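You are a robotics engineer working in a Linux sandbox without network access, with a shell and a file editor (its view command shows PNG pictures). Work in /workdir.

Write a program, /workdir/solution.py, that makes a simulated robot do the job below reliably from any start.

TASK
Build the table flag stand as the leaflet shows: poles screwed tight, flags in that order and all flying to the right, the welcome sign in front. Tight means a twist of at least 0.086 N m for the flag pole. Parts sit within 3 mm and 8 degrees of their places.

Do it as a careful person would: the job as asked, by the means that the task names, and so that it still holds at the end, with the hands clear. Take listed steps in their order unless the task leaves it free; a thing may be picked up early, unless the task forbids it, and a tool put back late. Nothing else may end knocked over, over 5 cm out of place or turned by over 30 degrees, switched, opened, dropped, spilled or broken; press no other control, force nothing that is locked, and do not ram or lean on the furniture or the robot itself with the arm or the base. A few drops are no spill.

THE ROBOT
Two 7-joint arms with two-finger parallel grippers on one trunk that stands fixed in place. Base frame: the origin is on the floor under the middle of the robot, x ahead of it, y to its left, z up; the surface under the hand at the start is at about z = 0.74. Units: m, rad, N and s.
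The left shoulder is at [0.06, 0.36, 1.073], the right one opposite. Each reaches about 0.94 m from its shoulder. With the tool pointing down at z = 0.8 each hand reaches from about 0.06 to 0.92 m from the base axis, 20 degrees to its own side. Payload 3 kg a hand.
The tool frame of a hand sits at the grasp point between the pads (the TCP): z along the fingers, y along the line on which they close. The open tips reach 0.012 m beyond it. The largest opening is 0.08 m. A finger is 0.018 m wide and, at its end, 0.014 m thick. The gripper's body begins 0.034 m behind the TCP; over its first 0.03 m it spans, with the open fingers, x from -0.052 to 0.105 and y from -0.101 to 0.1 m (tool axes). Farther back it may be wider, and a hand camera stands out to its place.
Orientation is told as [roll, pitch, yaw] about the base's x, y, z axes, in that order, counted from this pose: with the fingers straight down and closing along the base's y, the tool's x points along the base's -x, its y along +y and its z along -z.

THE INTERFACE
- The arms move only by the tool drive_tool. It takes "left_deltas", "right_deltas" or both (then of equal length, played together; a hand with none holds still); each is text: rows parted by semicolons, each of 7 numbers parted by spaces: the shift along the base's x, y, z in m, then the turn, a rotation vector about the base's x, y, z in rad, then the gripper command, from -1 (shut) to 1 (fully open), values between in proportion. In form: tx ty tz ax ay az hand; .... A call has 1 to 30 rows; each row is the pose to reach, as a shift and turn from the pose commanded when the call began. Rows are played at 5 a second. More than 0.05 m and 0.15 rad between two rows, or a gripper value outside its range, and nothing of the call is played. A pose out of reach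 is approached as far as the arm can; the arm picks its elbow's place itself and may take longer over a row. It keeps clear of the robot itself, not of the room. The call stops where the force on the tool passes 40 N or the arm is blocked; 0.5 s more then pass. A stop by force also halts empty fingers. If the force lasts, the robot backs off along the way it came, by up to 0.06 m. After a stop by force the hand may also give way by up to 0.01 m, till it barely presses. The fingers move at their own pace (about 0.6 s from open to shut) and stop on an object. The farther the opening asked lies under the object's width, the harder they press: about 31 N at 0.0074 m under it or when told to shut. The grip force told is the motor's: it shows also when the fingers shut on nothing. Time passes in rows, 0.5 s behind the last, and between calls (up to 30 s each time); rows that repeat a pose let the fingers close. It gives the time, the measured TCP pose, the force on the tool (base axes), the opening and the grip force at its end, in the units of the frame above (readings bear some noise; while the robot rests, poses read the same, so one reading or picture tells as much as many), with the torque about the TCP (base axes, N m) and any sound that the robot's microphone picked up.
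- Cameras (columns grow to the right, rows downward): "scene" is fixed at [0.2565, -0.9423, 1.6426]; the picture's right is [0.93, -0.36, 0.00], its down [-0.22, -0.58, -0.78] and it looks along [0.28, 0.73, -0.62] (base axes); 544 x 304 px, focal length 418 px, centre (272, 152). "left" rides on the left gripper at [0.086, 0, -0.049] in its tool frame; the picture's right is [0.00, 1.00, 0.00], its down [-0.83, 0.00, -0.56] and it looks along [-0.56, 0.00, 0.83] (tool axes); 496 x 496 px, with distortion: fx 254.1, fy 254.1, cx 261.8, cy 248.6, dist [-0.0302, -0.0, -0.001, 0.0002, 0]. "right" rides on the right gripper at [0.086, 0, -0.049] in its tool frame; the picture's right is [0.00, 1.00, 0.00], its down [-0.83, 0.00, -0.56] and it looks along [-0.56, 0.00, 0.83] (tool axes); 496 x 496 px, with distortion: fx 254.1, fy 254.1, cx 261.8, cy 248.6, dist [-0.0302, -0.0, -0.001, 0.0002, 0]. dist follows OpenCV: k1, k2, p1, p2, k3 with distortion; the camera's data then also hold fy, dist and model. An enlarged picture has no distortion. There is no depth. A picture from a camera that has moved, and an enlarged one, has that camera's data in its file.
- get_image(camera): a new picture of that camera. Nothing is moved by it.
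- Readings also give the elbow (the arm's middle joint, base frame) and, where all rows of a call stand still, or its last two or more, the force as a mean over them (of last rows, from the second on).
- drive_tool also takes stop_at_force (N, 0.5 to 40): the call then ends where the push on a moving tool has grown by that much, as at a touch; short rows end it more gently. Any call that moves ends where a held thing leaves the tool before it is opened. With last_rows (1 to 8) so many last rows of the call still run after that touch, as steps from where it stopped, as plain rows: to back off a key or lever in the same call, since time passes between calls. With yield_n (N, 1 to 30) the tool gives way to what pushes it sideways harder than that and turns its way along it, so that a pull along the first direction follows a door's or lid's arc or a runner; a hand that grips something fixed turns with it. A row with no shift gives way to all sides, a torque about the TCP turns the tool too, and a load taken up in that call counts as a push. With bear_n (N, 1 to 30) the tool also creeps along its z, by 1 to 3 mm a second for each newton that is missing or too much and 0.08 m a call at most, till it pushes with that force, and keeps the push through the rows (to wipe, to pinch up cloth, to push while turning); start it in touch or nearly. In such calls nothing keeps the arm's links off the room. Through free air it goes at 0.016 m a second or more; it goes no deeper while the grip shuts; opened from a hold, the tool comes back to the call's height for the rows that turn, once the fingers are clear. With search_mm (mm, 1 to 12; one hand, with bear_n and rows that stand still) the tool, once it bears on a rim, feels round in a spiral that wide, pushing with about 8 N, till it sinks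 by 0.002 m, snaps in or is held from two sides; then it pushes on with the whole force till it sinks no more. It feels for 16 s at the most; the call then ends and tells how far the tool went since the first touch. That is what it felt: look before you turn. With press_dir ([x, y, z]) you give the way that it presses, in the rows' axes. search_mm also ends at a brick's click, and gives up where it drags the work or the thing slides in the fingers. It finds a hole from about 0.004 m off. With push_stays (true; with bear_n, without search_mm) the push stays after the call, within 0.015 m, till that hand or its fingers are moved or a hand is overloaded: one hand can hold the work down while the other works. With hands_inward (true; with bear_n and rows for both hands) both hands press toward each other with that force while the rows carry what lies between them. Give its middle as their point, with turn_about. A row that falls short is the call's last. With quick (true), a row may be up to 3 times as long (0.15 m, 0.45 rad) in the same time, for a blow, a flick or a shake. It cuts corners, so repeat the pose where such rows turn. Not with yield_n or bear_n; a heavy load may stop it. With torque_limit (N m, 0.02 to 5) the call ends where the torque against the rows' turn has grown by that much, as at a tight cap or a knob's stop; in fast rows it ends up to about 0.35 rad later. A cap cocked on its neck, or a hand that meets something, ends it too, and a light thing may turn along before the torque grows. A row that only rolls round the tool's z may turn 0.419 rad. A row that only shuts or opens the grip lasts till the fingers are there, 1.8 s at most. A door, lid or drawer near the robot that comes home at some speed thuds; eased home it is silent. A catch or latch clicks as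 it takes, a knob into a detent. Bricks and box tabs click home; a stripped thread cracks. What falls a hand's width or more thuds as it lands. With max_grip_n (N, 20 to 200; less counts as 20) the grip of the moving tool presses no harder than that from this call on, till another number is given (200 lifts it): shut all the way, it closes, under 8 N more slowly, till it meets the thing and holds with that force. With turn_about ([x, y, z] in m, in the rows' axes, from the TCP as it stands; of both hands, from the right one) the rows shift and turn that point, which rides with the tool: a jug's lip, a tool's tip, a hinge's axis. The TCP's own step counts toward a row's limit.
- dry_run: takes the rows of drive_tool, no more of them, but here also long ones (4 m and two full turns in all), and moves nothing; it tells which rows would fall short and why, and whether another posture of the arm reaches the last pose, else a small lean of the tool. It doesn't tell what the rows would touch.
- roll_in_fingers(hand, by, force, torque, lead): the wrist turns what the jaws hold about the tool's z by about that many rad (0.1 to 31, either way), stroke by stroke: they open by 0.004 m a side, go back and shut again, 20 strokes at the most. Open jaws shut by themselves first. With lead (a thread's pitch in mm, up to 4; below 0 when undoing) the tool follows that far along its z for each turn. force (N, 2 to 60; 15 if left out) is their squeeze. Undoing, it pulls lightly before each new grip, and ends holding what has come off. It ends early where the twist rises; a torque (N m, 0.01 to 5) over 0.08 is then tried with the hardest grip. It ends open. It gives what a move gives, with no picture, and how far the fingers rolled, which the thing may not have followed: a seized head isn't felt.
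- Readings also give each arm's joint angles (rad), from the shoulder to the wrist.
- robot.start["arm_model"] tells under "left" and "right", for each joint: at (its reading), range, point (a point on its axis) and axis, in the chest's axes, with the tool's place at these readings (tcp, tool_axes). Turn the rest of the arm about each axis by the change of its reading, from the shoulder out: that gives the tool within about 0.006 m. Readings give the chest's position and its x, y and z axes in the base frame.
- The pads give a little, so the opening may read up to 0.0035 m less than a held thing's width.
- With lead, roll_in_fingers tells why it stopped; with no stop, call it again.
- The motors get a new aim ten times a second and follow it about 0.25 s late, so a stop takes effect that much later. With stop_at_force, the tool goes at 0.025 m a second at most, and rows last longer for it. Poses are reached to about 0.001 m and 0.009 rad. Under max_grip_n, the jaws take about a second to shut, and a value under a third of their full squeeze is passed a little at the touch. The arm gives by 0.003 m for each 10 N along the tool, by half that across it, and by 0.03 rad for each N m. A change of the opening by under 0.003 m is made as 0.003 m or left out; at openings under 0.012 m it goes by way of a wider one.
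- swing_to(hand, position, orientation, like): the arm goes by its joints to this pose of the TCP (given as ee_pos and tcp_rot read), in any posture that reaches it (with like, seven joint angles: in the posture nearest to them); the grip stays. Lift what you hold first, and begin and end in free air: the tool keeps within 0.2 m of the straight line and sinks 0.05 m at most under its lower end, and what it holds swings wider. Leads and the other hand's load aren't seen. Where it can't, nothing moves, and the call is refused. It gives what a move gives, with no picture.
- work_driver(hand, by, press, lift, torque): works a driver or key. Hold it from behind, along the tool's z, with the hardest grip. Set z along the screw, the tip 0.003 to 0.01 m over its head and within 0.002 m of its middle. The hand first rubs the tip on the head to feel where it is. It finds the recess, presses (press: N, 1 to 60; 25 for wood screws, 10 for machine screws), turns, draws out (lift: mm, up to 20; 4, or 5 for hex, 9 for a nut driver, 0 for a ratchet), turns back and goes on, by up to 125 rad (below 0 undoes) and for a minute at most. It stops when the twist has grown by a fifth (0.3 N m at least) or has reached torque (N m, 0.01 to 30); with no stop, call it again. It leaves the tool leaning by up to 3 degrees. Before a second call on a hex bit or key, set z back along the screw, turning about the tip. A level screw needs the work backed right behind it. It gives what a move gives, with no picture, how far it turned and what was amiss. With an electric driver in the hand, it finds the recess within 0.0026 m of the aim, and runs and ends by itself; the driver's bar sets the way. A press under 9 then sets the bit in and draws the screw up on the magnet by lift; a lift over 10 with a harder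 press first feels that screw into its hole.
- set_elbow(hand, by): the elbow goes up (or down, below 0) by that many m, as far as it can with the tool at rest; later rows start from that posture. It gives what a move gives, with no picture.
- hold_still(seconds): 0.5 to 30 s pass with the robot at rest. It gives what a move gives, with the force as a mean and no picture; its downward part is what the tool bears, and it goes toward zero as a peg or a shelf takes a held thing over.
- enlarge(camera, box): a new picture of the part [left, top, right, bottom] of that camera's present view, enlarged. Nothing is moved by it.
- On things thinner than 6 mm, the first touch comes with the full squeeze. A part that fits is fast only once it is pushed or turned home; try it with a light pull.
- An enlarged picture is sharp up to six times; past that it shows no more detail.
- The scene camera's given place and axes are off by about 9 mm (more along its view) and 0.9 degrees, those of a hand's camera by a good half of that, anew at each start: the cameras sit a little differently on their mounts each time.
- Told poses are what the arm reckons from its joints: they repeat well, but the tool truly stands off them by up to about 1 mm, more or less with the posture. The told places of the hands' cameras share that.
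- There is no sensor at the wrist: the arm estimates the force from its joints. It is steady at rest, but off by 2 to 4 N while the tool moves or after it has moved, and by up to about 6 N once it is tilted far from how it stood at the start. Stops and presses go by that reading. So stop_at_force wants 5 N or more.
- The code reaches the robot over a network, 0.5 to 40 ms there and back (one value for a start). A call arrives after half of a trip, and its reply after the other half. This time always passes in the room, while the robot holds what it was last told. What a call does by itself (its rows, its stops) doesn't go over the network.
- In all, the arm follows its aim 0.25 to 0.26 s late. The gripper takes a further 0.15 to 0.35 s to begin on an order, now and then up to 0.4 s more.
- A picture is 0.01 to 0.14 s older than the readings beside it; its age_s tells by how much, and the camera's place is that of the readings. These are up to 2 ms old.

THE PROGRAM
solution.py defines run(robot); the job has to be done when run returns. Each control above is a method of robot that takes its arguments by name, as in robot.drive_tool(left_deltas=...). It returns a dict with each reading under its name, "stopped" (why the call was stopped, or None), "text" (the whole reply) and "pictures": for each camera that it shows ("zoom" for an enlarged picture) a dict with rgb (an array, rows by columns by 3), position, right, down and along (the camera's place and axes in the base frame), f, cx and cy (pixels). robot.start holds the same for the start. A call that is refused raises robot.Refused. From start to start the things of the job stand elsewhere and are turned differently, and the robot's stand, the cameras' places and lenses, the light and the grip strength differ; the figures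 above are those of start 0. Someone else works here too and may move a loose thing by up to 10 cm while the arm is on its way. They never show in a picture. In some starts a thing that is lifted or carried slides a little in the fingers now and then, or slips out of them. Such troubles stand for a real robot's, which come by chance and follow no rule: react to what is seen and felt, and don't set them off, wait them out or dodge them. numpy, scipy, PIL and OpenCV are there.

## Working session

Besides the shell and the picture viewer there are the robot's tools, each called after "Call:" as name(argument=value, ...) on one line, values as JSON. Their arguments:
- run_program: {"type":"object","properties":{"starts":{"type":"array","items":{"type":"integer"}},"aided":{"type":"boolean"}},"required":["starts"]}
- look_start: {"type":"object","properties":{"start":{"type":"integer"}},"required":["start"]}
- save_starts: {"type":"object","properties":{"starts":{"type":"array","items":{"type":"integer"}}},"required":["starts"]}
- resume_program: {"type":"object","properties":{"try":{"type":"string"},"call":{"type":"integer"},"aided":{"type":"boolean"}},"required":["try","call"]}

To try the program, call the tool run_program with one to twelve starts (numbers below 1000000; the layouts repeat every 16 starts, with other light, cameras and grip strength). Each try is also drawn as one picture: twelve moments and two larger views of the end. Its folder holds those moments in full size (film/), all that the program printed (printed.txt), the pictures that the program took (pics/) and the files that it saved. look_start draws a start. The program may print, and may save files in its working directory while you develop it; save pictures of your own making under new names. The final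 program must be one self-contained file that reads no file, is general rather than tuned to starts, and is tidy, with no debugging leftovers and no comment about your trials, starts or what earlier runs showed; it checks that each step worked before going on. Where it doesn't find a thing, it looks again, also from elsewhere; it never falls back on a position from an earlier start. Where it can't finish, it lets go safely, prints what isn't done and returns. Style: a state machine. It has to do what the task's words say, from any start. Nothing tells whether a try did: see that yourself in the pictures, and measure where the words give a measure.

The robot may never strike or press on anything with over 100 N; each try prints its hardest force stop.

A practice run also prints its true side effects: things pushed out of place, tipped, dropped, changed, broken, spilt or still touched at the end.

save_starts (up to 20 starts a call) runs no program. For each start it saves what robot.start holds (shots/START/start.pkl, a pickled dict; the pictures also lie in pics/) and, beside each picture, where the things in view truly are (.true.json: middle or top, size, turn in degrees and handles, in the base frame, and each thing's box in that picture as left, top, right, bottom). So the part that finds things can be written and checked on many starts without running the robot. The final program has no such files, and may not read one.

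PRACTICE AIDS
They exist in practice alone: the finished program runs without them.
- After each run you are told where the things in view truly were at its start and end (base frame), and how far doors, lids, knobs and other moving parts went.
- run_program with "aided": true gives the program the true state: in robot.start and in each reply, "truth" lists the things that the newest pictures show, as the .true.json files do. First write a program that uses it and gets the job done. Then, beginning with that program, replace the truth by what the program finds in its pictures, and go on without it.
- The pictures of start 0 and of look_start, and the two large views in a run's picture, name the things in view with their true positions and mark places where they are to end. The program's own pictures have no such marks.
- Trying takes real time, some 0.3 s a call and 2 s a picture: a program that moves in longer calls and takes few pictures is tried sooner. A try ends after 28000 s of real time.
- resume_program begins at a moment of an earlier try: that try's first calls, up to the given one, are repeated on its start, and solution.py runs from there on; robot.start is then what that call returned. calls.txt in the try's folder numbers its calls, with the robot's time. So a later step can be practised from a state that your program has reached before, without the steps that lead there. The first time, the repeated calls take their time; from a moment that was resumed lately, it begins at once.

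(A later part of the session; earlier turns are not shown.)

```bash
cd /workdir; cat src/c_vision.py src/d_survey.py
```

```text
# ------------------------------------------------------------------ pictures

CAMERA_TILT = math.atan2(0.562, 0.827)
MOUNT = Pose([0.086, 0.0, -0.049], np.array([[0, 1, 0],
                                             [-math.cos(CAMERA_TILT), 0, -math.sin(CAMERA_TILT)],
                                             [-math.sin(CAMERA_TILT), 0, math.cos(CAMERA_TILT)]]).T)


class Camera:
    """What has been learned about one hand's camera."""

    def __init__(self):
        self.mend = np.zeros(6)     # from its told pose to its true one
        self.lift = 0.0             # added to the arm's heights, so that the table is at TABLE
        self.grey = np.zeros(3)     # the tints that it gives to the table
        self.calibrated = False


class View:
    """One undistorted picture of a hand camera."""

    def __init__(self, picture, camera, opening=0.08):
        self.rgb = picture["rgb"]
        self.camera = camera
        self.opening = opening
        self.carried = []           # the pieces of what the hand held
        self.f = picture["f"]
        self.centre = np.array([picture["cx"], picture["cy"]]) - 0.5
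        axes = np.array([picture["right"], picture["down"], picture["along"]]).T
        self.told = Pose(picture["position"], Rotation.from_matrix(axes).as_matrix())
        self.size = self.rgb.shape[1], self.rgb.shape[0]

    @property
    def eye(self):
        return self.told.nudged(self.camera.mend).raised(self.camera.lift)

    @property
    def tool(self):
        return (self.told @ MOUNT.inverse()).raised(self.camera.lift)

    def project(self, points, eye=None):
        eye = eye or self.eye
        q = (np.asarray(points) - eye.p) @ eye.R
        return self.f * q[..., :2] / np.maximum(q[..., 2:], 0.005) + self.centre

    def ray(self, pixel):
        return self.eye.R @ np.r_[(np.asarray(pixel) - self.centre) / self.f, 1.0]

    def on_level(self, pixel, z):
        """Where the ray through a pixel meets the level z."""
        ray, origin = self.ray(pixel), self.eye.p
        return origin + ray * (z - origin[2]) / ray[2]

    def scale(self, point):
        """Pixels per metre at a point."""
        eye = self.eye
        return self.f / max(0.02, (point - eye.p) @ eye.R[:, 2])

    def tints(self, blur=1.0):
        """Maps of log red/green, log green/blue and log brightness, counted from the table's."""
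        logs = np.log(cv2.GaussianBlur(self.rgb.astype(np.float32), (0, 0), blur) + 8)
        grey = self.camera.grey.astype(np.float32)
        return logs[..., 0] - logs[..., 1] - grey[0], logs[..., 1] - logs[..., 2] - grey[1], logs[..., 1] - grey[2]

    def cover(self, pieces):
        """The mask of the pixels that convex pieces (in the base frame) cover."""
        mask = np.zeros(self.rgb.shape[:2], np.uint8)
        for piece in pieces:
            hull = cv2.convexHull(np.clip(self.project(piece), -2e4, 2e4).astype(np.float32))
            cv2.fillConvexPoly(mask, np.round(16 * hull).astype(np.int32), 1, shift=4)
        return mask

    def hand_pieces(self):
        """The fingers and the gripper's body, a little too large, in the base frame."""
        half = self.opening / 2 / MM
        pieces = [brick((-26, 26), (-105, 105), (-45, -33.5))]
        for side in (-1, 1):
            pieces.append(brick((-10.5, 10.5), side * (half + np.array([-1.5, 16])), (-13, 13.5)))
            pieces.append(np.r_[brick((-11, 11), side * (half + np.array([5, 18])), (-5,)),
                                brick((-13, 13), side * (half + np.array([3, 30])), (-36, -24))])
        tool = self.tool
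        return [tool(piece) for piece in pieces]


def ramp(value, low, high):
    return np.clip((value - low) / (high - low), 0, 1)


def brass(a, b, light):
    return np.minimum(b, 1.0)


def steel(a, b, light):
    return light - 1.5 * np.clip(b, -0.1, 0.4)


def likeness(tint):
    """A feature that is highest where the picture has this tint."""
    return lambda a, b, light: -np.minimum(np.hypot(a - tint[0], b - tint[1]), 0.8)


def outline(view, pieces, hidden, step=3.0):
    """Points along the visible outline of convex pieces: where they are in space, and their normals in the picture."""
    blocked = view.cover(pieces) | hidden
    points, normals = [], []
    for piece in pieces:
        pixels = view.project(piece)
        corners = cv2.convexHull(pixels.astype(np.float32), returnPoints=False)[:, 0]
        following = np.roll(corners, -1)
        edge = pixels[following] - pixels[corners]
        length = np.linalg.norm(edge, axis=1) + 1e-9
        way = np.r_[0, np.cumsum(length)]
        along = np.arange(step / 2, way[-1], max(step, way[-1] / 1500))
        k = np.searchsorted(way, along) - 1
        share = ((along - way[k]) / length[k])[:, None]
        point = piece[corners[k]] * (1 - share) + piece[following[k]] * share
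        normal = np.c_[edge[k, 1], -edge[k, 0]] / length[k, None]
        outside = np.round(view.project(point) + 2 * normal).astype(int)
        seen = np.all((outside > 4) & (outside < np.array(view.size) - 5), axis=1)
        seen[seen] = blocked[outside[seen, 1], outside[seen, 0]] == 0
        points.append(point[seen])
        normals.append(normal[seen])
    return np.concatenate(points), np.concatenate(normals)


def best_overlay(feature, pixels, normals, reach, stretch):
    """An outline's pixels, shifted by up to reach and stretched by up to that share, where they lie best on edges."""
    smooth = cv2.GaussianBlur(cv2.pyrDown(feature), (0, 0), 0.7)
    slope = np.dstack([cv2.Sobel(smooth, -1, 1, 0), cv2.Sobel(smooth, -1, 0, 1)]) / 16
    slope /= np.linalg.norm(slope, axis=2, keepdims=True) + 0.02
    rarity = 1 / (((normals @ normals[::4].T) ** 4).mean(1) + 0.05)    # so that the ends of a slim shape count, too
    inward = -normals * rarity[:, None] / rarity.sum()
    reach = max(1, round(reach / 2))
    border = reach + 60
    slope = cv2.copyMakeBorder(slope, *[border] * 4, cv2.BORDER_CONSTANT)
    offsets = np.arange(-reach, reach + 1) / reach
    dislike = 0.03 * (offsets[:, None] ** 2 + offsets ** 2)
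    spokes = pixels - pixels.mean(0)
    count = min(6, int(stretch * np.abs(spokes).max() / 3))
    tries = []
    for share in np.linspace(-1, 1, 2 * count + 1) * bool(count):
        stretched = pixels + share * min(stretch, 0.2) * spokes
        spots = np.round(stretched / 2).astype(int) + border
        low, high = spots.min(0), spots.max(0) + 1
        template = np.zeros((high[1] - low[1], high[0] - low[0], 2), np.float32)
        np.add.at(template, (spots[:, 1] - low[1], spots[:, 0] - low[0]), inward)
        window = slope[low[1] - reach:high[1] + reach, low[0] - reach:high[0] + reach]
        _, score, _, corner = cv2.minMaxLoc(cv2.matchTemplate(window, template, cv2.TM_CCORR) - dislike)
        tries.append((score - 0.02 * share ** 2, stretched + 2 * (np.array(corner) - reach)))
    return max(tries, key=lambda scored: scored[0])[1]


def nearest_edges(feature, pixels, normals, reach):
    """How far along each normal the feature falls off most steeply, and by how much."""
    steps = np.arange(-reach - 1.5, reach + 1.6, 0.5)
    spots = (pixels[:, None] + normals[:, None] * steps[:, None]).astype(np.float32)
    profile = cv2.remap(feature, spots[..., 0], spots[..., 1], cv2.INTER_CUBIC, borderMode=cv2.BORDER_REPLICATE)
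    fall = profile[:, :-4] - profile[:, 4:]
    k = fall[:, 1:-1].argmax(1) + 1
    before, peak, after = (fall[np.arange(len(k)), k + j] for j in (-1, 0, 1))
    return steps[k + 2] + 0.5 * np.clip(0.5 * (before - after) / np.minimum(before - 2 * peak + after, -1e-6), -1, 1), peak


def fit(views, shape, guess, feature, spread, reach, behind=(), pivot=(0, 0, 0)):
    """Lays a shape's outline onto pictures.

    spread tells how far (mm, mrad) the pose may differ from the guess, along and about the guess's own
    axes through the pivot; reach is how far off the guess may look; behind lists pieces that hide the shape.
    Returns the pose and the share of the outline that has an edge under it.
    """
    spread = np.maximum(np.array(spread, float), 1e-3)
    maps = [feature(*view.tints()).astype(np.float32) for view in views]
    eyes = [view.eye for view in views]
    masks = [cv2.dilate(view.cover(view.hand_pieces() + list(behind)), np.ones((7, 7), np.uint8)) for view in views]
    anchor = guess @ Pose(pivot)

    def posed(x):
        return anchor.nudged(x[:6] * spread * MM) @ Pose(pivot).inverse()

    def misfit(x, matches):
        pose = posed(x)
        gaps = [weight * (((view.project(pose(own), eye) - spots) * normals).sum(1) + x[6])
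                for view, eye, own, normals, spots, weight in matches]
        return np.concatenate(gaps)

    x = np.zeros(7)
    for window in (None, 7, 4, 3, 3):
        pose, matches, hits = posed(x), [], []
        for view, eye, picture, mask in zip(views, eyes, maps, masks):
            points, normals = outline(view, [pose(piece) for piece in shape], mask)
            if len(points) < 12:
                continue
            pixels, scale = view.project(points), view.scale(points.mean(0))
            if window is None:
                depth = min(reach, MM * np.linalg.norm(spread[:3] * (view.eye.R[:, 2] @ guess.R)))
                spots = best_overlay(picture, pixels, normals, reach * scale, depth * scale / view.f)
                weight = np.ones(len(pixels))
            else:
                grain = max(1.0, 0.18 * MM * scale)
                offset, strength = nearest_edges(picture, pixels, normals, round(window * grain))
                spots = pixels + normals * offset[:, None]
                miss = (offset - x[6]) / grain
                weight = ramp(strength, 0.02, 0.10) / np.sqrt(1 + (miss / (0.35 * window)) ** 2)
                hits.extend((strength > 0.04) & (np.abs(miss) < 1.6))
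            matches.append((view, eye, pose.inverse()(points), normals, spots, weight * min(1.0, 6 / math.sqrt(len(points)))))
        if len(matches) < len(views) / 2:
            return guess, 0.0
        x = least_squares(lambda y: np.r_[misfit(y, matches), y], x, max_nfev=8).x
    return posed(x), float(np.mean(hits))


def calibrate(camera, groups, shape, place, screens):
    """Finds a camera's true place on the hand from pictures of one standing part.

    The pictures of a group share the arm's posture, and so its small error.
    Returns whether the pictures agree with each other; the camera is changed only if they do.
    """
    middle = np.concatenate(shape).mean(0)
    sights = []
    for number, views in enumerate(groups):
        for view in views:
            pose, quality = fit([view], shape, Pose(place), brass, (30, 30, 10, 0, 0, 0), 25 * MM, screens)
            if quality > 0.7:
                sights.append((number, view, view.project(pose(middle)), view.scale(place) * MM))
    if len(sights) < sum(map(len, groups)) - 1:
        return False

    def misses(x):
        errors = MM * x[9:].reshape(-1, 3)
        return np.concatenate([(view.project(place + middle + MM * x[6:9] + errors[number],
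                                             view.told.nudged(MM * x[:6])) - pixel) / scale
                               for number, view, pixel, scale in sights])

    weights = np.r_[[1 / 8] * 3, [1 / 12] * 3, 1 / 30, 1 / 30, 1 / 5, [1 / 0.2] * (3 * len(groups))]
    x = least_squares(lambda y: np.r_[misses(y) / 0.07, y * weights], np.zeros(len(weights))).x
    camera.calibrated = np.abs(misses(x)).max() < 0.6
    if camera.calibrated:
        camera.mend, camera.lift = MM * x[:6], -MM * x[8]
    return camera.calibrated


# ------------------------------------------------------------------ the survey

class Survey:
    """Pictures of the whole table, fused into maps seen from above, one level at a time."""

    CELL = 2.5 * MM
    CORNER = np.array([0.22, -0.70])
    SIZE = (360, 620)

    def __init__(self, views):
        self.views = views
        self.tints = [view.tints(0.7) for view in views]
        self.clear = [1 - cv2.dilate(view.cover(view.hand_pieces() + view.carried), np.ones((31, 31), np.uint8))
                      for view in views]
        self.x, self.y = (self.CORNER[k] + self.CELL * index for k, index in enumerate(np.indices(self.SIZE)))

    def hide(self, pieces):
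        """Leaves out what these pieces cover, so that tall things cast no ghosts."""
        for view, clear in zip(self.views, self.clear):
            clear[cv2.dilate(view.cover(pieces), np.ones((9, 9), np.uint8)) > 0] = 0

    def level(self, z, *memberships):
        """For each membership function, its mean over the pictures that show each cell at height z."""
        cells = np.dstack([self.x, self.y, np.full(self.SIZE, z)])
        sums = np.zeros((len(memberships) + 1,) + self.SIZE, np.float32)
        for view, tints, clear in zip(self.views, self.tints, self.clear):
            u, v = np.moveaxis(np.clip(view.project(cells), -9, 999).astype(np.float32), 2, 0)
            nearness = (0.3 ** 2 / ((cells - view.eye.p) ** 2).sum(2)) ** 2
            weight = cv2.remap(clear, u, v, cv2.INTER_NEAREST) * nearness
            sums[-1] += weight
            for k, membership in enumerate(memberships):
                sums[k] += weight * cv2.remap(membership(*tints).astype(np.float32), u, v, cv2.INTER_LINEAR)
        return sums[:-1] / (sums[-1] + 1e-4)

    def mean_over(self, level, inside, radius, yaw=0.0):
        """A map's mean round each cell, over the offsets (x, y in a frame turned by yaw) that inside accepts."""
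        n = round(radius / self.CELL)
        dx, dy = (np.indices((2 * n + 1, 2 * n + 1)) - n) * self.CELL
        kernel = inside(dx * math.cos(yaw) + dy * math.sin(yaw), dy * math.cos(yaw) - dx * math.sin(yaw))
        return cv2.filter2D(level, -1, (kernel / kernel.sum()).astype(np.float32), borderType=cv2.BORDER_CONSTANT)

    def over_ring(self, level, inner, outer):
        return self.mean_over(level, lambda x, y: (np.hypot(x, y) >= inner) & (np.hypot(x, y) <= outer), outer)

    def peak(self, score):
        cell = np.unravel_index(score.argmax(), score.shape)
        return np.array([self.x[cell], self.y[cell], TABLE]), float(score[cell])

    def best_pose(self, score_map, yaws):
        """The pose and the score of the highest peak of score_map(yaw)."""
        yaw = max(yaws, key=lambda angle: score_map(angle).max())
        yaw = max(yaw + np.radians(np.arange(-3, 3.1, 1)), key=lambda angle: score_map(angle).max())
        place, value = self.peak(score_map(yaw))
        return Pose(place, yawed(yaw)), value

    def slab(self, inner, outer, half_x, half_y, yaw):
        """How well a rectangle round each cell holds the map inner and is framed by the map outer."""
        def grown(by):
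            return lambda x, y: (np.abs(x) < half_x + by) & (np.abs(y) < half_y + by)

        radius = math.hypot(half_x, half_y) + 0.03
        frame = self.mean_over(outer, lambda x, y: grown(0.018)(x, y) & ~grown(0.002)(x, y), radius, yaw)
        return self.mean_over(inner, grown(0), radius, yaw) * (0.2 + frame)

    def within(self, place, radius):
        return np.hypot(self.x - place[0], self.y - place[1]) < radius

    def floors(self, fixtures):
        """The levels that a part can rest on, each with the mask of its cells."""
        floors, bare = [], np.ones(self.SIZE, bool)
        for fixture in fixtures:
            inside = fixture.covers(np.dstack([self.x, self.y, np.zeros(self.SIZE)]))
            floors.append((fixture.top, inside))
            bare &= ~inside
        return [(TABLE, bare)] + floors

    def loose_parts(self, fixtures):
        """The places of the rosettes and of the standing finials, each list with the clearest first."""
        found = []
        taken = np.zeros(self.SIZE, bool)
        for height, core, ring, least in ((7 * MM, 13 * MM, (23 * MM, 30 * MM), 0.62), (21 * MM, 5 * MM, (15 * MM, 22 * MM), 0.4)):
            score, floor = np.zeros(self.SIZE), np.zeros(self.SIZE)
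            for z, inside in self.floors(fixtures):
                metal, bare = self.level(z + height, is_brass, is_table)
                if z > TABLE:
                    metal, bare = self.level(z + height, is_bright_brass, lambda *tints: 1 - is_bright_brass(*tints))
                score += inside * self.over_ring(metal, 0, core) * ramp(self.over_ring(bare, *ring), 0.3, 0.75)
                floor[inside] = z
            places = []
            while len(places) < len(STUD_PLACES):
                place, value = self.peak(np.where(taken, 0, score))
                if value < least:
                    break
                places.append(at_height(place, floor[self.within(place, MM)][0]))
                taken |= self.within(place, core + 14 * MM)
            found.append(places)
        return found

    def moved(self, fixture):
        """The new pose of a base, block or rack if it has been moved, else None."""
        corners = fixture.shape[0]
        middle, half = fixture.pose @ Pose(corners.mean(0)), np.ptp(corners, axis=0) / 2
        wood, bare = self.level(fixture.top, is_dark_wood if fixture.kind == "base" else is_light_wood, is_table)

        def score(yaw, radius=0.13):
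            return self.within(middle.p, radius) * self.slab(wood, bare, half[0], half[1], yaw)

        pose, value = self.best_pose(score, middle.yaw + np.radians(np.arange(-36, 37, 6)))
        if value < 1.08 * score(middle.yaw, 4 * MM).max() + 0.02:
            return None
        return Pose(at_height(pose.p, middle.p[2]), pose.R) @ Pose(-corners.mean(0))

    def base(self):
        wood, bare, light = self.level(BASE_TOP, is_dark_wood, is_table, lambda a, b, light: light)
        pose, value = self.best_pose(lambda yaw: self.slab(wood, bare, 0.19, 0.045, yaw), np.radians(np.arange(0, 180, 6)))
        if value < 0.5:
            return None
        pose = Pose(at_height(pose.p, BASE_TOP), pose.R)

        def slot_depth(candidate):
            across = SLOT_PLACE[1] + MM * np.arange(-12, 11, 2.0)
            points = candidate(np.array([[(x, y, 0) for x in np.linspace(-0.05, 0.05, 21)] for y in across]))
            cells = ((points[..., :2] - self.CORNER) / self.CELL).astype(np.float32)
            profile = cv2.remap(light, cells[..., 1], cells[..., 0], cv2.INTER_LINEAR).mean(1)
            return np.max(np.minimum(profile[:-6], profile[6:]) - profile[3:-3])

        return max(pose, Pose(pose.p, pose.R @ yawed(math.pi)), key=slot_depth)

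    def block(self):
        """The block that holds the poles, and the places of the poles that stand in it."""
        wood, bare = self.level(BLOCK_TOP, is_light_wood, is_table)
        metal = np.minimum(*(self.level(BLOCK_TOP + height, is_brass)[0] for height in (0.015, 0.04)))

        def score(yaw):
            feet = self.mean_over(metal, lambda x, y: np.hypot(np.abs(x) - 0.035, np.abs(y) - 0.035) < 0.006, 0.06, yaw)
            return self.slab(wood, bare, 0.07, 0.07, yaw) * (1 + 2 * feet)

        pose, value = self.best_pose(score, np.radians(np.arange(-45, 45, 6)))
        if value < 0.8:
            return None, []
        pose = Pose(at_height(pose.p, BLOCK_FLOOR), pose.R)
        return pose, [place for place in pose(BLOCK_HOLES)
                      if metal[self.within(place, 0.008)].max() > 0.6]

    def flags(self):
        """The flags in the rack, by colour: the foot of the sleeve, with x toward the free end."""
        members = [lambda a, b, light, tint=tint: ramp(np.hypot(a - tint[0], b - tint[1]), 0.5, 0.3)
                   for tint in FLAG_TINTS.values()]
        high = self.level(RACK_TOP + FLAG_HEIGHT - 4 * MM, *members)
        over = self.level(RACK_TOP + FLAG_HEIGHT + 14 * MM, *members)
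        maps = dict(zip(FLAG_TINTS, high * (1 - 0.8 * over)))
        anchor, _ = self.peak(self.over_ring(maps["green"], 0, 0.05) * self.over_ring(maps["red"], 0, 0.1))
        near = self.within(anchor, 0.18)

        def panels(yaw):
            return {colour: self.peak(near * self.mean_over(
                level, lambda x, y: (np.abs(x) < 0.045) & (np.abs(y) < 0.004), 0.046, yaw)) for colour, level in maps.items()}

        yaw = max(np.radians(np.arange(-150, -29, 3)), key=lambda angle: sum(v for _, v in panels(angle).values()))
        return {colour: Pose(at_height(place, RACK_TOP), yawed(yaw)) @ Pose([-39.5 * MM, 0, 0])
                for colour, (place, value) in panels(yaw).items() if value > 0.2}

    def wall(self):
        """Points on the wall that runs along the table's left edge; the right edge is the one that shows well."""
        bare = self.level(TABLE, is_table)[0][(self.x[:, 0] > 0.35) & (self.x[:, 0] < 0.6)].mean(0)
        y = self.y[0, np.argmax(bare > 0.5)] + TABLE_WIDTH
        return np.array([(x, y, z) for x in np.arange(0.2, 1.0, 0.025) for z in np.arange(TABLE, 1.4, 0.025)])

    def clutter(self, known):
        """Points on the walls of whatever else borders on the bare table, leaving out the known pieces."""
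        self.hide(known)
        other, paper = self.level(TABLE, lambda *tints: 1 - is_table(*tints), is_paper)
        other = (cv2.GaussianBlur(other, (0, 0), 1.5) > 0.55).astype(np.uint8)
        other = cv2.morphologyEx(other, cv2.MORPH_OPEN, np.ones((5, 5), np.uint8))
        other = cv2.morphologyEx(other, cv2.MORPH_CLOSE, np.ones((7, 7), np.uint8))
        count, labels, stats, _ = cv2.connectedComponentsWithStats(other)
        large = (stats[:, cv2.CC_STAT_AREA] > 1500) & (np.arange(count) > 0)
        other = large[labels].astype(np.uint8)
        rim = other > cv2.erode(other, np.ones((3, 3), np.uint8))
        leaflet = self.over_ring(paper * other, 0, 0.025) > 0.4 * self.over_ring(np.float32(other), 0, 0.025)
        return np.array([(*(self.CORNER + self.CELL * (cell + 1.5) + (0.45 * height * leaflet[tuple(cell)], 0)), TABLE + height)
                         for cell in np.unique(np.argwhere(rim) // 4, axis=0) * 4 for height in np.arange(0.005, 0.13, 0.02)])


def is_table(a, b, light):
    return ramp(np.hypot(a, 0.7 * b), 0.16, 0.08) * ramp(light, 0.34, 0.24)


def is_paper(a, b, light):
    return ramp(np.hypot(a, 0.7 * b), 0.16, 0.08) * ramp(light, 0.24, 0.34)


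def is_brass(a, b, light):
    return ramp(b, 0.3, 0.55) * ramp(np.abs(a - 0.2), 0.5, 0.35)


def is_bright_brass(a, b, light):
    """Brass, as against light wood."""
    return ramp(b, 0.5, 0.75) * ramp(np.abs(a - 0.2), 0.5, 0.35)


def is_dark_wood(a, b, light):
    return ramp(a, 0.06, 0.14) * ramp(b - a, 0.1, 0.02) * ramp(a, 0.8, 0.6)


def is_light_wood(a, b, light):
    return ramp(a, 0.08, 0.15) * ramp(b, 0.15, 0.25) * ramp(b - a, -0.02, 0.06)


def table_tint(views):
    """The tints that a camera gives to the table: the commonest ones in the middle of the work area."""
    cells = np.array([(x, y, TABLE) for x in np.arange(0.35, 0.85, 0.01) for y in np.arange(-0.25, 0.45, 0.01)])
    samples = []
    for view in views:
        u, v = np.round(view.project(cells)).astype(int).T
        seen = (u >= 0) & (u < view.size[0]) & (v >= 0) & (v < 0.7 * view.size[1])
        samples.append(np.dstack(view.tints(2.0))[v[seen], u[seen]] + view.camera.grey)
    samples = np.concatenate(samples)
    tint = np.median(samples, 0)
    for radius in (0.15, 0.08):
        tint = np.median(samples[np.linalg.norm((samples - tint)[:, :2], axis=1) < radius], 0)
    return tint
```

```bash
cd /workdir; cat src/e_arm.py src/f_room.py src/g_scene.py src/g_search.py
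```

```text
# ------------------------------------------------------------------ the arms

UPPER_ARM, FOREARM, HAND_LENGTH = 0.327, 0.393, 0.207


class Trouble(Exception):
    """A step did not go as it should; the job looks again and has another try."""


class Arm:
    """One arm with its gripper and its camera.  Its poses are told in the frame that the camera sees."""

    TRAVEL, NEAR, GENTLE, CREEP = 40 * MM, 15 * MM, 4 * MM, 1 * MM      # lengths of a row
    OPEN = 0.08

    def __init__(self, robot, name):
        self.robot, self.name = robot, name
        self.side = 1 if name == "left" else -1
        self.shoulder = np.array([0.06, 0.36 * self.side, 1.073])
        self.camera = Camera()
        self.skew = np.zeros(6)     # from the told pose of the tool to the one that its camera is told at
        self.asked = self.OPEN      # the opening last asked for
        self.loaded = False         # whether a part should be in the fingers
        self.shunned = []           # poses at which something has gone wrong
        self.reply = robot.start

    def reading(self, key):
        return np.array(self.reply[f"{self.name}_{key}"], float)

    @property
    def told(self):
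        roll, pitch, yaw = self.reading("tcp_rot")
        return Pose(self.reading("ee_pos"), tool_frame(yaw, pitch, roll))

    @property
    def pose(self):
        told = self.told
        return Pose(told.p + self.skew[:3], turn(self.skew[3:]) @ told.R).raised(self.camera.lift)

    @property
    def opening(self):
        return float(self.reading("opening"))

    def holds(self):
        return self.asked == 0 and self.opening > 0.45 * MM

    # -------- reach

    def azimuth(self, point):
        return math.atan2(point[1] - self.shoulder[1], point[0] - self.shoulder[0])

    def twist(self, pose):
        """A pose's tilt (a rotation vector) and how far its last joint is from the middle of its range."""
        axis = np.cross(-UP, pose.R[:, 2])
        tilt = axis / (np.linalg.norm(axis) + 1e-12) * math.acos(np.clip(-pose.R[2, 2], -1, 1))
        yaw = Pose(pose.p, turn(-tilt) @ pose.R).yaw
        return tilt, wrap(yaw - self.azimuth(pose.p) + self.side * math.pi / 4)

    def twisted(self, point, tilt, twist):
        return Pose(point, turn(tilt) @ tool_frame(twist + self.azimuth(point) - self.side * math.pi / 4))

    def wrist(self, pose, forearm=None):
        """The wrist's centre; it lies beside the tool's axis, on the side that the forearm comes from."""
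        along = pose.R[:, 2]
        flange = pose.p - HAND_LENGTH * along
        back = self.shoulder - flange if forearm is None else forearm
        return flange + 0.088 * unit(back - (back @ along) * along)

    def posture(self, pose):
        """The wrist, the forearm's axis from there, and the elbow, when the elbow is as high as it can be."""
        wrist = self.wrist(pose)
        for _ in range(2):
            way, length = unit(self.shoulder - wrist), np.linalg.norm(self.shoulder - wrist)
            out = unit(UP - way[2] * way)
            angle = math.acos(min(1.0, (FOREARM ** 2 + length ** 2 - UPPER_ARM ** 2) / (2 * FOREARM * length)))
            forearm = math.cos(angle + 0.212) * way + math.sin(angle + 0.212) * out
            wrist = self.wrist(pose, forearm)
        return wrist, forearm, wrist + FOREARM * (math.cos(angle) * way + math.sin(angle) * out)

    def joints(self, pose):
        """The joint angles that give an upright pose, with the elbow as high as it can be."""
        wrist, forearm, elbow = self.posture(pose)
        heading = self.azimuth(wrist)
        ahead = yawed(heading)[:, 0]
        lean = math.atan2((elbow - self.shoulder) @ ahead, elbow[2] - self.shoulder[2]) - 0.255
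        slope = math.atan2(forearm[2], -forearm @ ahead)
        return [-self.side * heading, lean, 0.0, math.pi / 2 + slope - lean, 0.0, math.pi / 2 - slope,
                self.side * self.twist(pose)[1] - math.pi / 4]

    def slack(self, pose):
        """How much farther the arm could stretch at this pose."""
        return 0.712 - np.linalg.norm(self.wrist(pose) - self.shoulder)

    def pulled_in(self, pose):
        """The pose, moved level toward the shoulder as far as it takes to reach it with ease."""
        inward = unit(at_height(self.shoulder - pose.p, 0))
        for _ in range(60):
            if self.slack(pose) > 4 * MM:
                break
            pose = pose.shifted(5 * MM * inward)
        return pose

    def upright(self, pose):
        return self.pulled_in(self.twisted(pose.p, np.zeros(3), self.twist(pose)[1]))

    # -------- moving

    def call(self, control, **arguments):
        """Uses one of the robot's controls; returns why it was stopped, or None."""
        self.reply = control(**arguments)
        signs = {"leant on": "it touched something", "out of reach": "it fell short"}
        stop = self.reply["stopped"] or next((why for sign, why in signs.items() if sign in self.reply["text"]), None)
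        if self.loaded and (not self.holds() or "left the tool" in (stop or "")):
            raise Trouble(f"the part has slipped out of the {self.name} hand")
        return stop

    def line(self, start, goal, step):
        """The poses of the rows along a straight line, turning the way that the last joint can."""
        (tilt, twist), (last_tilt, last_twist) = self.twist(start), self.twist(goal)
        first_yaw, last_yaw = twist + self.azimuth(start.p), last_twist + self.azimuth(goal.p)
        angle = abs(last_yaw - first_yaw) + np.linalg.norm(last_tilt - tilt)
        count = max(1, math.ceil(np.linalg.norm(goal.p - start.p) / step - 1e-6), math.ceil(angle / 0.13))
        poses = []
        for share in np.arange(1, count + 1) / count:
            point = start.p + share * (goal.p - start.p)
            poses.append(self.twisted(point, tilt + share * (last_tilt - tilt),
                                      first_yaw + share * (last_yaw - first_yaw) - self.azimuth(point)))
        return poses

    def rows(self, start, poses):
        grip = 2 * self.asked / self.OPEN - 1
        return "; ".join(" ".join(f"{value:.6f}" for value in (*(pose.p - start.p), *turn_of(pose.R @ start.R.T), grip))
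                         for pose in poses)

    def play(self, poses, **options):
        """Drives through the poses; returns why it was stopped, or None."""
        start = self.pose
        for first in range(0, len(poses), 22):
            batch = poses[first:first + 22]
            stop = self.call(self.robot.drive_tool, **{f"{self.name}_deltas": self.rows(start, batch)}, **options)
            if stop:
                return stop
            start = batch[-1]
        return None

    def follow(self, poses, **options):
        """Drives through poses that should be free."""
        goal = poses[-1]
        stop = self.play(poses + [goal], **options)
        if not stop and 2.5 * MM < np.linalg.norm(self.pose.p - goal.p) < 25 * MM:
            stop = self.play(self.line(self.pose, goal, self.NEAR) + [goal], **options)
        if stop or np.linalg.norm(self.pose.p - goal.p) > 5 * MM:
            raise Trouble(f"the {self.name} arm did not arrive ({stop or 'it fell short'})")

    def move(self, goal, step=NEAR, **options):
        self.follow(self.line(self.pose, goal, step), **options)

    def settle(self, goal, within=0.4 * MM, point=(0, 0, 0)):
        """Corrects what the last move has left at a point of the tool; by halves, since small moves overshoot."""
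        for _ in range(4):
            pose = self.pose
            angle = turn_of(goal.R @ pose.R.T)
            if np.linalg.norm((goal(point) - pose(point)) * (1, 1, 0.5)) < within and np.linalg.norm(angle) < 0.008:
                return
            self.move(Pose(pose.p + 0.6 * (goal.p - pose.p), turn(0.6 * angle) @ pose.R))

    def feel(self, shift, step=CREEP, force=7):
        """Goes straight on until it touches something; returns whether it did."""
        start = self.pose
        return self.play(self.line(start, start.shifted(shift), step), stop_at_force=force) is not None

    def jaws(self, opening, **options):
        self.asked = opening
        self.play([self.pose] * 5, **options)

    def swing_to(self, goal):
        """Goes by the joints to an upright pose in free air.  This also undoes the drift of the elbow."""
        stop = self.call(self.robot.swing_to, hand=self.name, position=goal.p.tolist(),
                         orientation=[0.0, 0.0, goal.yaw], like=self.joints(goal))
        if stop:
            raise Trouble(f"the {self.name} arm did not arrive ({stop})")

    def can_follow(self, poses):
        """Asks the robot whether it could drive along these poses."""
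        spots = poses[::-math.ceil(len(poses) / 30)][::-1]
        answer = self.robot.dry_run(**{f"{self.name}_deltas": self.rows(self.pose, spots)})
        return not answer.get(f"{self.name} hand would fall short")

    # -------- looking

    def picture(self, box):
        picture = self.robot.enlarge(camera=self.name, box=[round(edge) for edge in box])["pictures"]["zoom"]
        view = View(picture, self.camera, self.opening)
        tool, told = view.told @ MOUNT.inverse(), self.told
        self.skew = np.r_[tool.p - told.p, turn_of(tool.R @ told.R.T)]
        return view

    def look(self, points, margin):
        """A picture of some points and what lies within the margin round them."""
        seen = (self.pose @ MOUNT).nudged(self.camera.mend).inverse()(np.atleast_2d(points))
        depth = np.maximum(seen[:, 2:], 0.02)
        pixels, rim = 254 * seen[:, :2] / depth + (262, 249), 254 * margin / depth
        low, high = (pixels - rim).min(0), (pixels + rim).max(0)
        half = np.clip((high - low).max() / 2, 42, 247)
        middle = np.clip((low + high) / 2, half, 495 - half)
        return self.picture([*(middle - half), *(middle + half)])


# ------------------------------------------------------------------ keeping clear

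def skin(shape, spacing=6 * MM):
    """Points all over a shape's surface."""
    points = []
    for piece in shape:
        for corners in piece[ConvexHull(piece, qhull_options="QJ").simplices]:
            count = math.ceil(np.linalg.norm(corners - np.roll(corners, 1, 0), axis=1).max() / spacing * 1.5)
            shares = np.array([(i, j, count - i - j) for i in range(count + 1) for j in range(count + 1 - i)]) / count
            points.append(shares @ corners)
    points = np.concatenate(points)
    points = points[np.argsort(-points[:, 2])]
    return points[np.unique(np.floor(points / spacing), axis=0, return_index=True)[1]]


BODY_BOXES = MM * np.array([[(-24, -101, -70), (24, 101, -34)], [(-31, -102, -135), (31, 102, -70)],
                            [(-52, -18, -90), (-20, 18, -41)], [(24, -9, -100), (75, 9, -55)],
                            [(70, -17, -88), (108, 17, -40)]])


def finger_boxes(opening):
    inner = opening / 2 / MM
    boxes = np.array([[(-9, inner, -12), (9, inner + 14, 12)], [(-11, inner, -34), (11, inner + 26, -12)]])
    return MM * np.concatenate([boxes, np.sort(boxes * (1, -1, 1), axis=1)])


def box_gap(pose, boxes, points):
    """The least distance from boxes in the tool's frame to the points and to the table."""
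    own = pose.inverse()(points)
    gap = min(np.linalg.norm(own - np.clip(own, low, high), axis=1).min(initial=1.0) for low, high in boxes)
    return min(gap, pose.p[2] + (boxes * pose.R[2]).min(1).sum(1).min() - TABLE)


def link_gap(arm, pose, points):
    """The least distance from the wrist and the forearm to the points."""
    wrist, forearm, elbow = arm.posture(pose)
    along = pose.R[:, 2]
    flange, fork = pose.p - HAND_LENGTH * along, wrist + 0.19 * forearm
    inward = arm.side * np.cross(unit(wrist - flange), along)
    rods = [(flange + 0.07 * along, flange - 0.04 * along, 0.048), (flange, wrist, 0.052), (fork, elbow, 0.062),
            (wrist + 0.082 * inward, fork + 0.035 * inward, 0.05), (wrist + 0.03 * inward, fork, 0.04)]
    gaps = []
    for a, b, radius in rods:
        share = np.clip((points - a) @ (b - a) / ((b - a) @ (b - a)), 0, 1)
        gaps.append(np.linalg.norm(points - a - share[:, None] * (b - a), axis=1).min(initial=1.0) - radius)
    return min(gaps)


def effort(arm, poses, opening, points):
    """How awkward it is for an arm to take these poses among the points: the worst one counts, inf if it can't."""
    worst = 0.0
    twists = [arm.twist(pose) for pose in poses]
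    slacks = [arm.slack(pose) for pose in poses]
    if min(slacks) < 0 or max(slacks) > 0.45 or max(abs(twist) for _, twist in twists) > 2.5:
        return math.inf
    for pose, (tilt, twist), slack in zip(poses, twists, slacks):
        distance = np.linalg.norm(points - pose.p, axis=1)
        near = points[distance < 0.2]
        links = link_gap(arm, pose, points[points[:, 2] > TABLE + 0.05])
        body = min(box_gap(pose, BODY_BOXES, near), links / 2 - 4 * MM)     # the arm picks its posture itself
        fingers = box_gap(pose, finger_boxes(opening), near)
        if body < 3 * MM or fingers < 0.5 * MM:
            return math.inf
        worst = max(worst, 3 * math.exp(-body / 0.012) + math.exp(-fingers / 0.005) + math.exp(-slack / 0.012)
                    + 0.04 * twist ** 2 + np.linalg.norm(tilt))
    return worst + sum(1.5 for pose in arm.shunned if flat_distance(pose.p, poses[0].p) < 0.07
                       and np.linalg.norm(turn_of(pose.R.T @ poses[0].R)) < 0.45)


# ------------------------------------------------------------------ what stands where

SHAPES = {"base": BASE, "block": BLOCK, "rack": RACK, "stud": STUD, "rosette": ROSETTE, "pole": POLE, "flag": FLAG,
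          "finial": FINIAL, "sign": SIGN}
FIXTURES = ("base", "block", "rack")
STEPS = ("rosette", "pole", "flag", "finial", "sign")      # in the leaflet's order
ROUND = ("rosette", "pole", "finial")
SKINS = {kind: skin(shape, (10 if kind in FIXTURES else 6) * MM) for kind, shape in SHAPES.items()}

# Heights over the base's top: where a part's foot ends up, and the top of what it goes onto.
FINIAL_DEPTH = 12 * MM
SEATS = {"stud": 0.0, "rosette": 0.0, "pole": ROSETTE_HEIGHT, "flag": ROSETTE_HEIGHT + SHOULDER_HEIGHT,
         "finial": ROSETTE_HEIGHT + POLE_LENGTH - FINIAL_DEPTH}
ENTRIES = {"rosette": STUD_HEIGHT, "pole": STUD_HEIGHT, "flag": ROSETTE_HEIGHT + POLE_LENGTH,
           "finial": ROSETTE_HEIGHT + POLE_LENGTH}
POSTS = range(len(STUD_PLACES))
SLOT_POST = len(STUD_PLACES)


class Thing:
    """Something on the table, with the pose that it was last seen in."""

    def __init__(self, kind, pose, colour=None, post=None):
        self.kind, self.pose, self.colour = kind, pose, colour
        self.post = post        # once it is mounted: the number of its stud from the left, or SLOT_POST
        self.fetched = False    # whether it has been brought nearer
        self.done = False       # whether it has been found to sit as it should
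        self.spun = 0.0         # how far a pole has been spun on its thread
        self.doubts = 0         # how often in a row it has been missed at its pose

    @property
    def shape(self):
        return SHAPES[self.kind]

    @property
    def pieces(self):
        return [self.pose(piece) for piece in self.shape]

    @property
    def points(self):
        return self.pose(SKINS[self.kind])

    @property
    def top(self):
        return max(piece[:, 2].max() for piece in self.pieces)

    def covers(self, points):
        """Whether points lie over a fixture."""
        own = self.pose.inverse()(points)[..., :2]
        return np.all((own > self.shape[0].min(0)[:2]) & (own < self.shape[0].max(0)[:2]), axis=-1)

    @property
    def feature(self):
        """What sets it off from its background."""
        return likeness(FLAG_TINTS[self.colour]) if self.colour else steel if self.kind == "sign" else brass

    @property
    def golden(self):
        return self.kind in ("stud", "rosette", "pole", "finial") or self.colour == "yellow"


class Scene:
    def __init__(self):
        self.things = []
        self.clutter = np.zeros((0, 3))
        self.wall = np.zeros((0, 3))

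    def find(self, kind, post=None):
        return next((thing for thing in self.things if (thing.kind, thing.post) == (kind, post)), None)

    def loose(self, *kinds):
        return [thing for thing in self.things if thing.kind in kinds and thing.post is None]

    def mounted(self, kind):
        return [thing for thing in self.things if thing.kind == kind and thing.post is not None]

    def on_post(self, post):
        return [thing for thing in self.things if thing.post == post]

    def shift_post(self, post, shift):
        """Moves a post with all that is on it, and lays the base under the posts anew."""
        for thing in self.on_post(post):
            thing.pose = thing.pose.shifted(at_height(shift, 0))
        studs = np.array([self.find("stud", post).pose.p for post in POSTS])
        along = STUD_PLACES[:, 0] @ studs
        axes = yawed(math.atan2(along[1], along[0]))
        self.find("base").pose = Pose(studs.mean(0) - axes @ STUD_PLACES.mean(0), axes)

    def move_fixture(self, fixture, pose):
        """Moves a base, block or rack with all that stands on it."""
        shift = pose @ fixture.pose.inverse()
        for thing in [thing for thing in self.things if thing.kind not in FIXTURES and fixture.covers(thing.pose.p)] + [fixture]:
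            thing.pose, thing.doubts = shift @ thing.pose, 0

    def empty_posts(self, kind):
        return [post for post in ([SLOT_POST] if kind == "sign" else POSTS) if not self.find(kind, post)]

    def seat(self, kind, post):
        """The pose that a part is to end in."""
        if kind == "sign":
            return self.slot.raised(-SLOT_DEPTH)
        return Pose(at_height(self.find("stud", post).pose.p, BASE_TOP + SEATS[kind]), self.find("base").pose.R)

    @property
    def slot(self):
        return self.find("base").pose @ Pose(SLOT_PLACE)

    def points(self, *left_out):
        return np.concatenate([self.clutter, self.wall] + [thing.points for thing in self.things if thing not in left_out])

    def points_later(self, thing):
        """The points that will be there once the poles stand on the base and it is this thing's turn."""
        stand = [self.seat(kind, post)(SKINS[kind]) for kind in ("pole", "flag", "finial") for post in POSTS]
        return np.concatenate([self.points(thing, *self.loose(*STEPS[:STEPS.index(thing.kind)]))] + stand)


# ------------------------------------------------------------------ parts that have gone astray

FLOORS = TABLE + MM * np.array([0, 6, 16, 20, 30])      # the table, and the fixtures' tops, holes and slots
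HALF_TURNS = [turn(math.pi * axis) for axis in np.eye(3)]

# Spots (x as seen from the front, z; in mm) that are printed on a flat part, but not on one that is upside down.
PRINT = {}


def membership(thing, scale):
    """A function of the tints that is 1 on a thing and 0 elsewhere, for pictures with so many pixels per metre."""
    def is_flag(a, b, light):
        return ramp(np.hypot(a - FLAG_TINTS[thing.colour][0], b - FLAG_TINTS[thing.colour][1]), 0.55, 0.35)

    def is_metal(a, b, light):
        return is_brass(a, b, light) * ramp(b - a, 0.2, 0.4)

    def is_sign(a, b, light):
        """Lying, it is brighter than the table; standing, only its top edge and its print show."""
        levels = np.uint8(np.clip(128 + 80 * light, 0, 255))
        grey = ramp(np.hypot(a, 0.7 * b), 0.16, 0.08)
        return np.maximum(is_paper(a, b, light), grey * ramp(cv2.absdiff(levels, cv2.medianBlur(levels, size)), 6.0, 14.0))

    size = 2 * round(6 * MM * scale) + 1
    member = is_flag if thing.colour else is_sign if thing.kind == "sign" else is_metal
    gap = cv2.getStructuringElement(cv2.MORPH_ELLIPSE, (3, 3) if thing.kind in ROUND else (size, size))
    return lambda *tints: cv2.morphologyEx(np.float32(member(*tints)), cv2.MORPH_CLOSE, gap)


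def probes(thing):
    """The middle of a part, and from there some points inside it and some just round its outline."""
    corners = np.concatenate(thing.shape)
    low, high = corners.min(0), corners.max(0)
    axes = [np.arange(a - 7 * MM, b + 7 * MM, 1.5 * MM) for a, b in zip(low, high)]
    if thing.kind not in ROUND:
        axes[1] = [0.0]
    grid = np.random.default_rng(0).permutation(np.stack(np.meshgrid(*axes), -1).reshape(-1, 3))
    depth = np.min([(np.c_[grid, np.ones(len(grid))] @ ConvexHull(piece).equations.T).max(1) for piece in thing.shape], 0)
    middle = grid[depth < 0].mean(0)
    return middle, grid[depth < 0][:90] - middle, grid[np.abs(depth - 4.5 * MM) < 2 * MM][:90] - middle


def rough_pose(views, thing, place, radius, known):
    """The pose near a place in which a part best fills the patches of its colour that the known pieces leave."""
    maps, rng = [], np.random.default_rng(0)
    for view in views:
        member = membership(thing, view.scale(place))(*view.tints())
        member[cv2.dilate(view.cover(known + view.hand_pieces()), np.ones((5, 5), np.uint8)) > 0] = 0.3
        maps.append(cv2.GaussianBlur(member, (0, 0), 1.2 * MM * view.scale(place)))

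    def filled(points):
        pixels = [np.float32(np.clip(view.project(points), -9, 999)) for view in views]
        return np.mean([cv2.remap(member, spots, None, cv2.INTER_LINEAR) for member, spots in zip(maps, pixels)], 0)

    middle, inner, outer = probes(thing)
    extent = np.linalg.norm(inner, axis=1).max()

    def score(centres, turns):
        points = centres[:, None] + np.r_[inner, outer] @ turns.as_matrix().transpose(0, 2, 1)
        values, lowest = filled(points), points[:, :len(inner), 2].min(1) - TABLE
        return (values[:, :len(inner)].mean(1) - 0.6 * values[:, len(inner):].mean(1)
                - 20 * np.abs(lowest - np.clip(lowest, 0, 0.04)))

    cells = at_height(place, TABLE) + rng.uniform((-radius, -radius, 0), (radius, radius, 0.11), (600, 500, 3))
    weights = filled(cells).ravel() ** 8 + 1e-12
    centres = rng.choice(cells.reshape(-1, 3), 8000, p=weights / weights.sum())
    turns = Rotation.from_quat(rng.normal(size=(8000, 4)))
    scores = score(centres, turns)
    for count, step in ((500, 0.25), (250, 0.15), (100, 0.08), (40, 0.04), (20, 0.02)):
        best = np.argsort(-scores)[:count]
        centres, turns, scores = centres[best], turns[best].as_quat(), scores[best]
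        for _ in range(16):
            moves = step * rng.normal(size=(count, 6)) * rng.uniform(0, 1, (count, 6)) ** 2
            tried = Rotation.from_quat(turns) * Rotation.from_rotvec(2 * moves[:, 3:])
            shifted = centres + tried.apply(extent * moves[:, :3])
            values = score(shifted, tried)
            better = values > scores
            centres[better], turns[better], scores[better] = shifted[better], tried.as_quat()[better], values[better]
        turns = Rotation.from_quat(turns)
    best = int(scores.argmax())
    return Pose(centres[best], turns[best].as_matrix()) @ Pose(-middle)


def overturned(thing, pose, half_turn):
    """A pose turned end over end, so that the thing fills nearly the same room."""
    corners = np.concatenate(thing.shape)
    middle = (corners.min(0) + corners.max(0)) / 2
    return pose @ Pose(middle, half_turn) @ Pose(-middle)


def locate(views, thing, place, radius, known):
    """The pose of a part near a place, in whatever attitude, and how well its outline lies on the pictures."""
    rough = rough_pose(views, thing, place, radius, known)
    guesses, shape = [rough, overturned(thing, rough, HALF_TURNS[0 if thing.kind in ROUND else 2])], thing.shape
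    spread = (3, 3, 3, 100, 100, 0 if thing.kind in ROUND else 100)
    if thing.kind == "sign":
        guesses = [rough if rough.R[2, 2] > 0 else overturned(thing, rough, HALF_TURNS[0])]
        if rough.lean < 0.6:
            shape, spread = SIGN_EDGE, (3, 3, 3, 0, 50, 50)
    fits = [(guess, 0.0) for guess in guesses]
    for reach in (5 * MM, 2 * MM):
        fits = [fit(views, shape, pose, thing.feature, spread, reach, known, np.concatenate(shape).mean(0)) for pose, _ in fits]
    return max(fits, key=lambda found: found[1])
```

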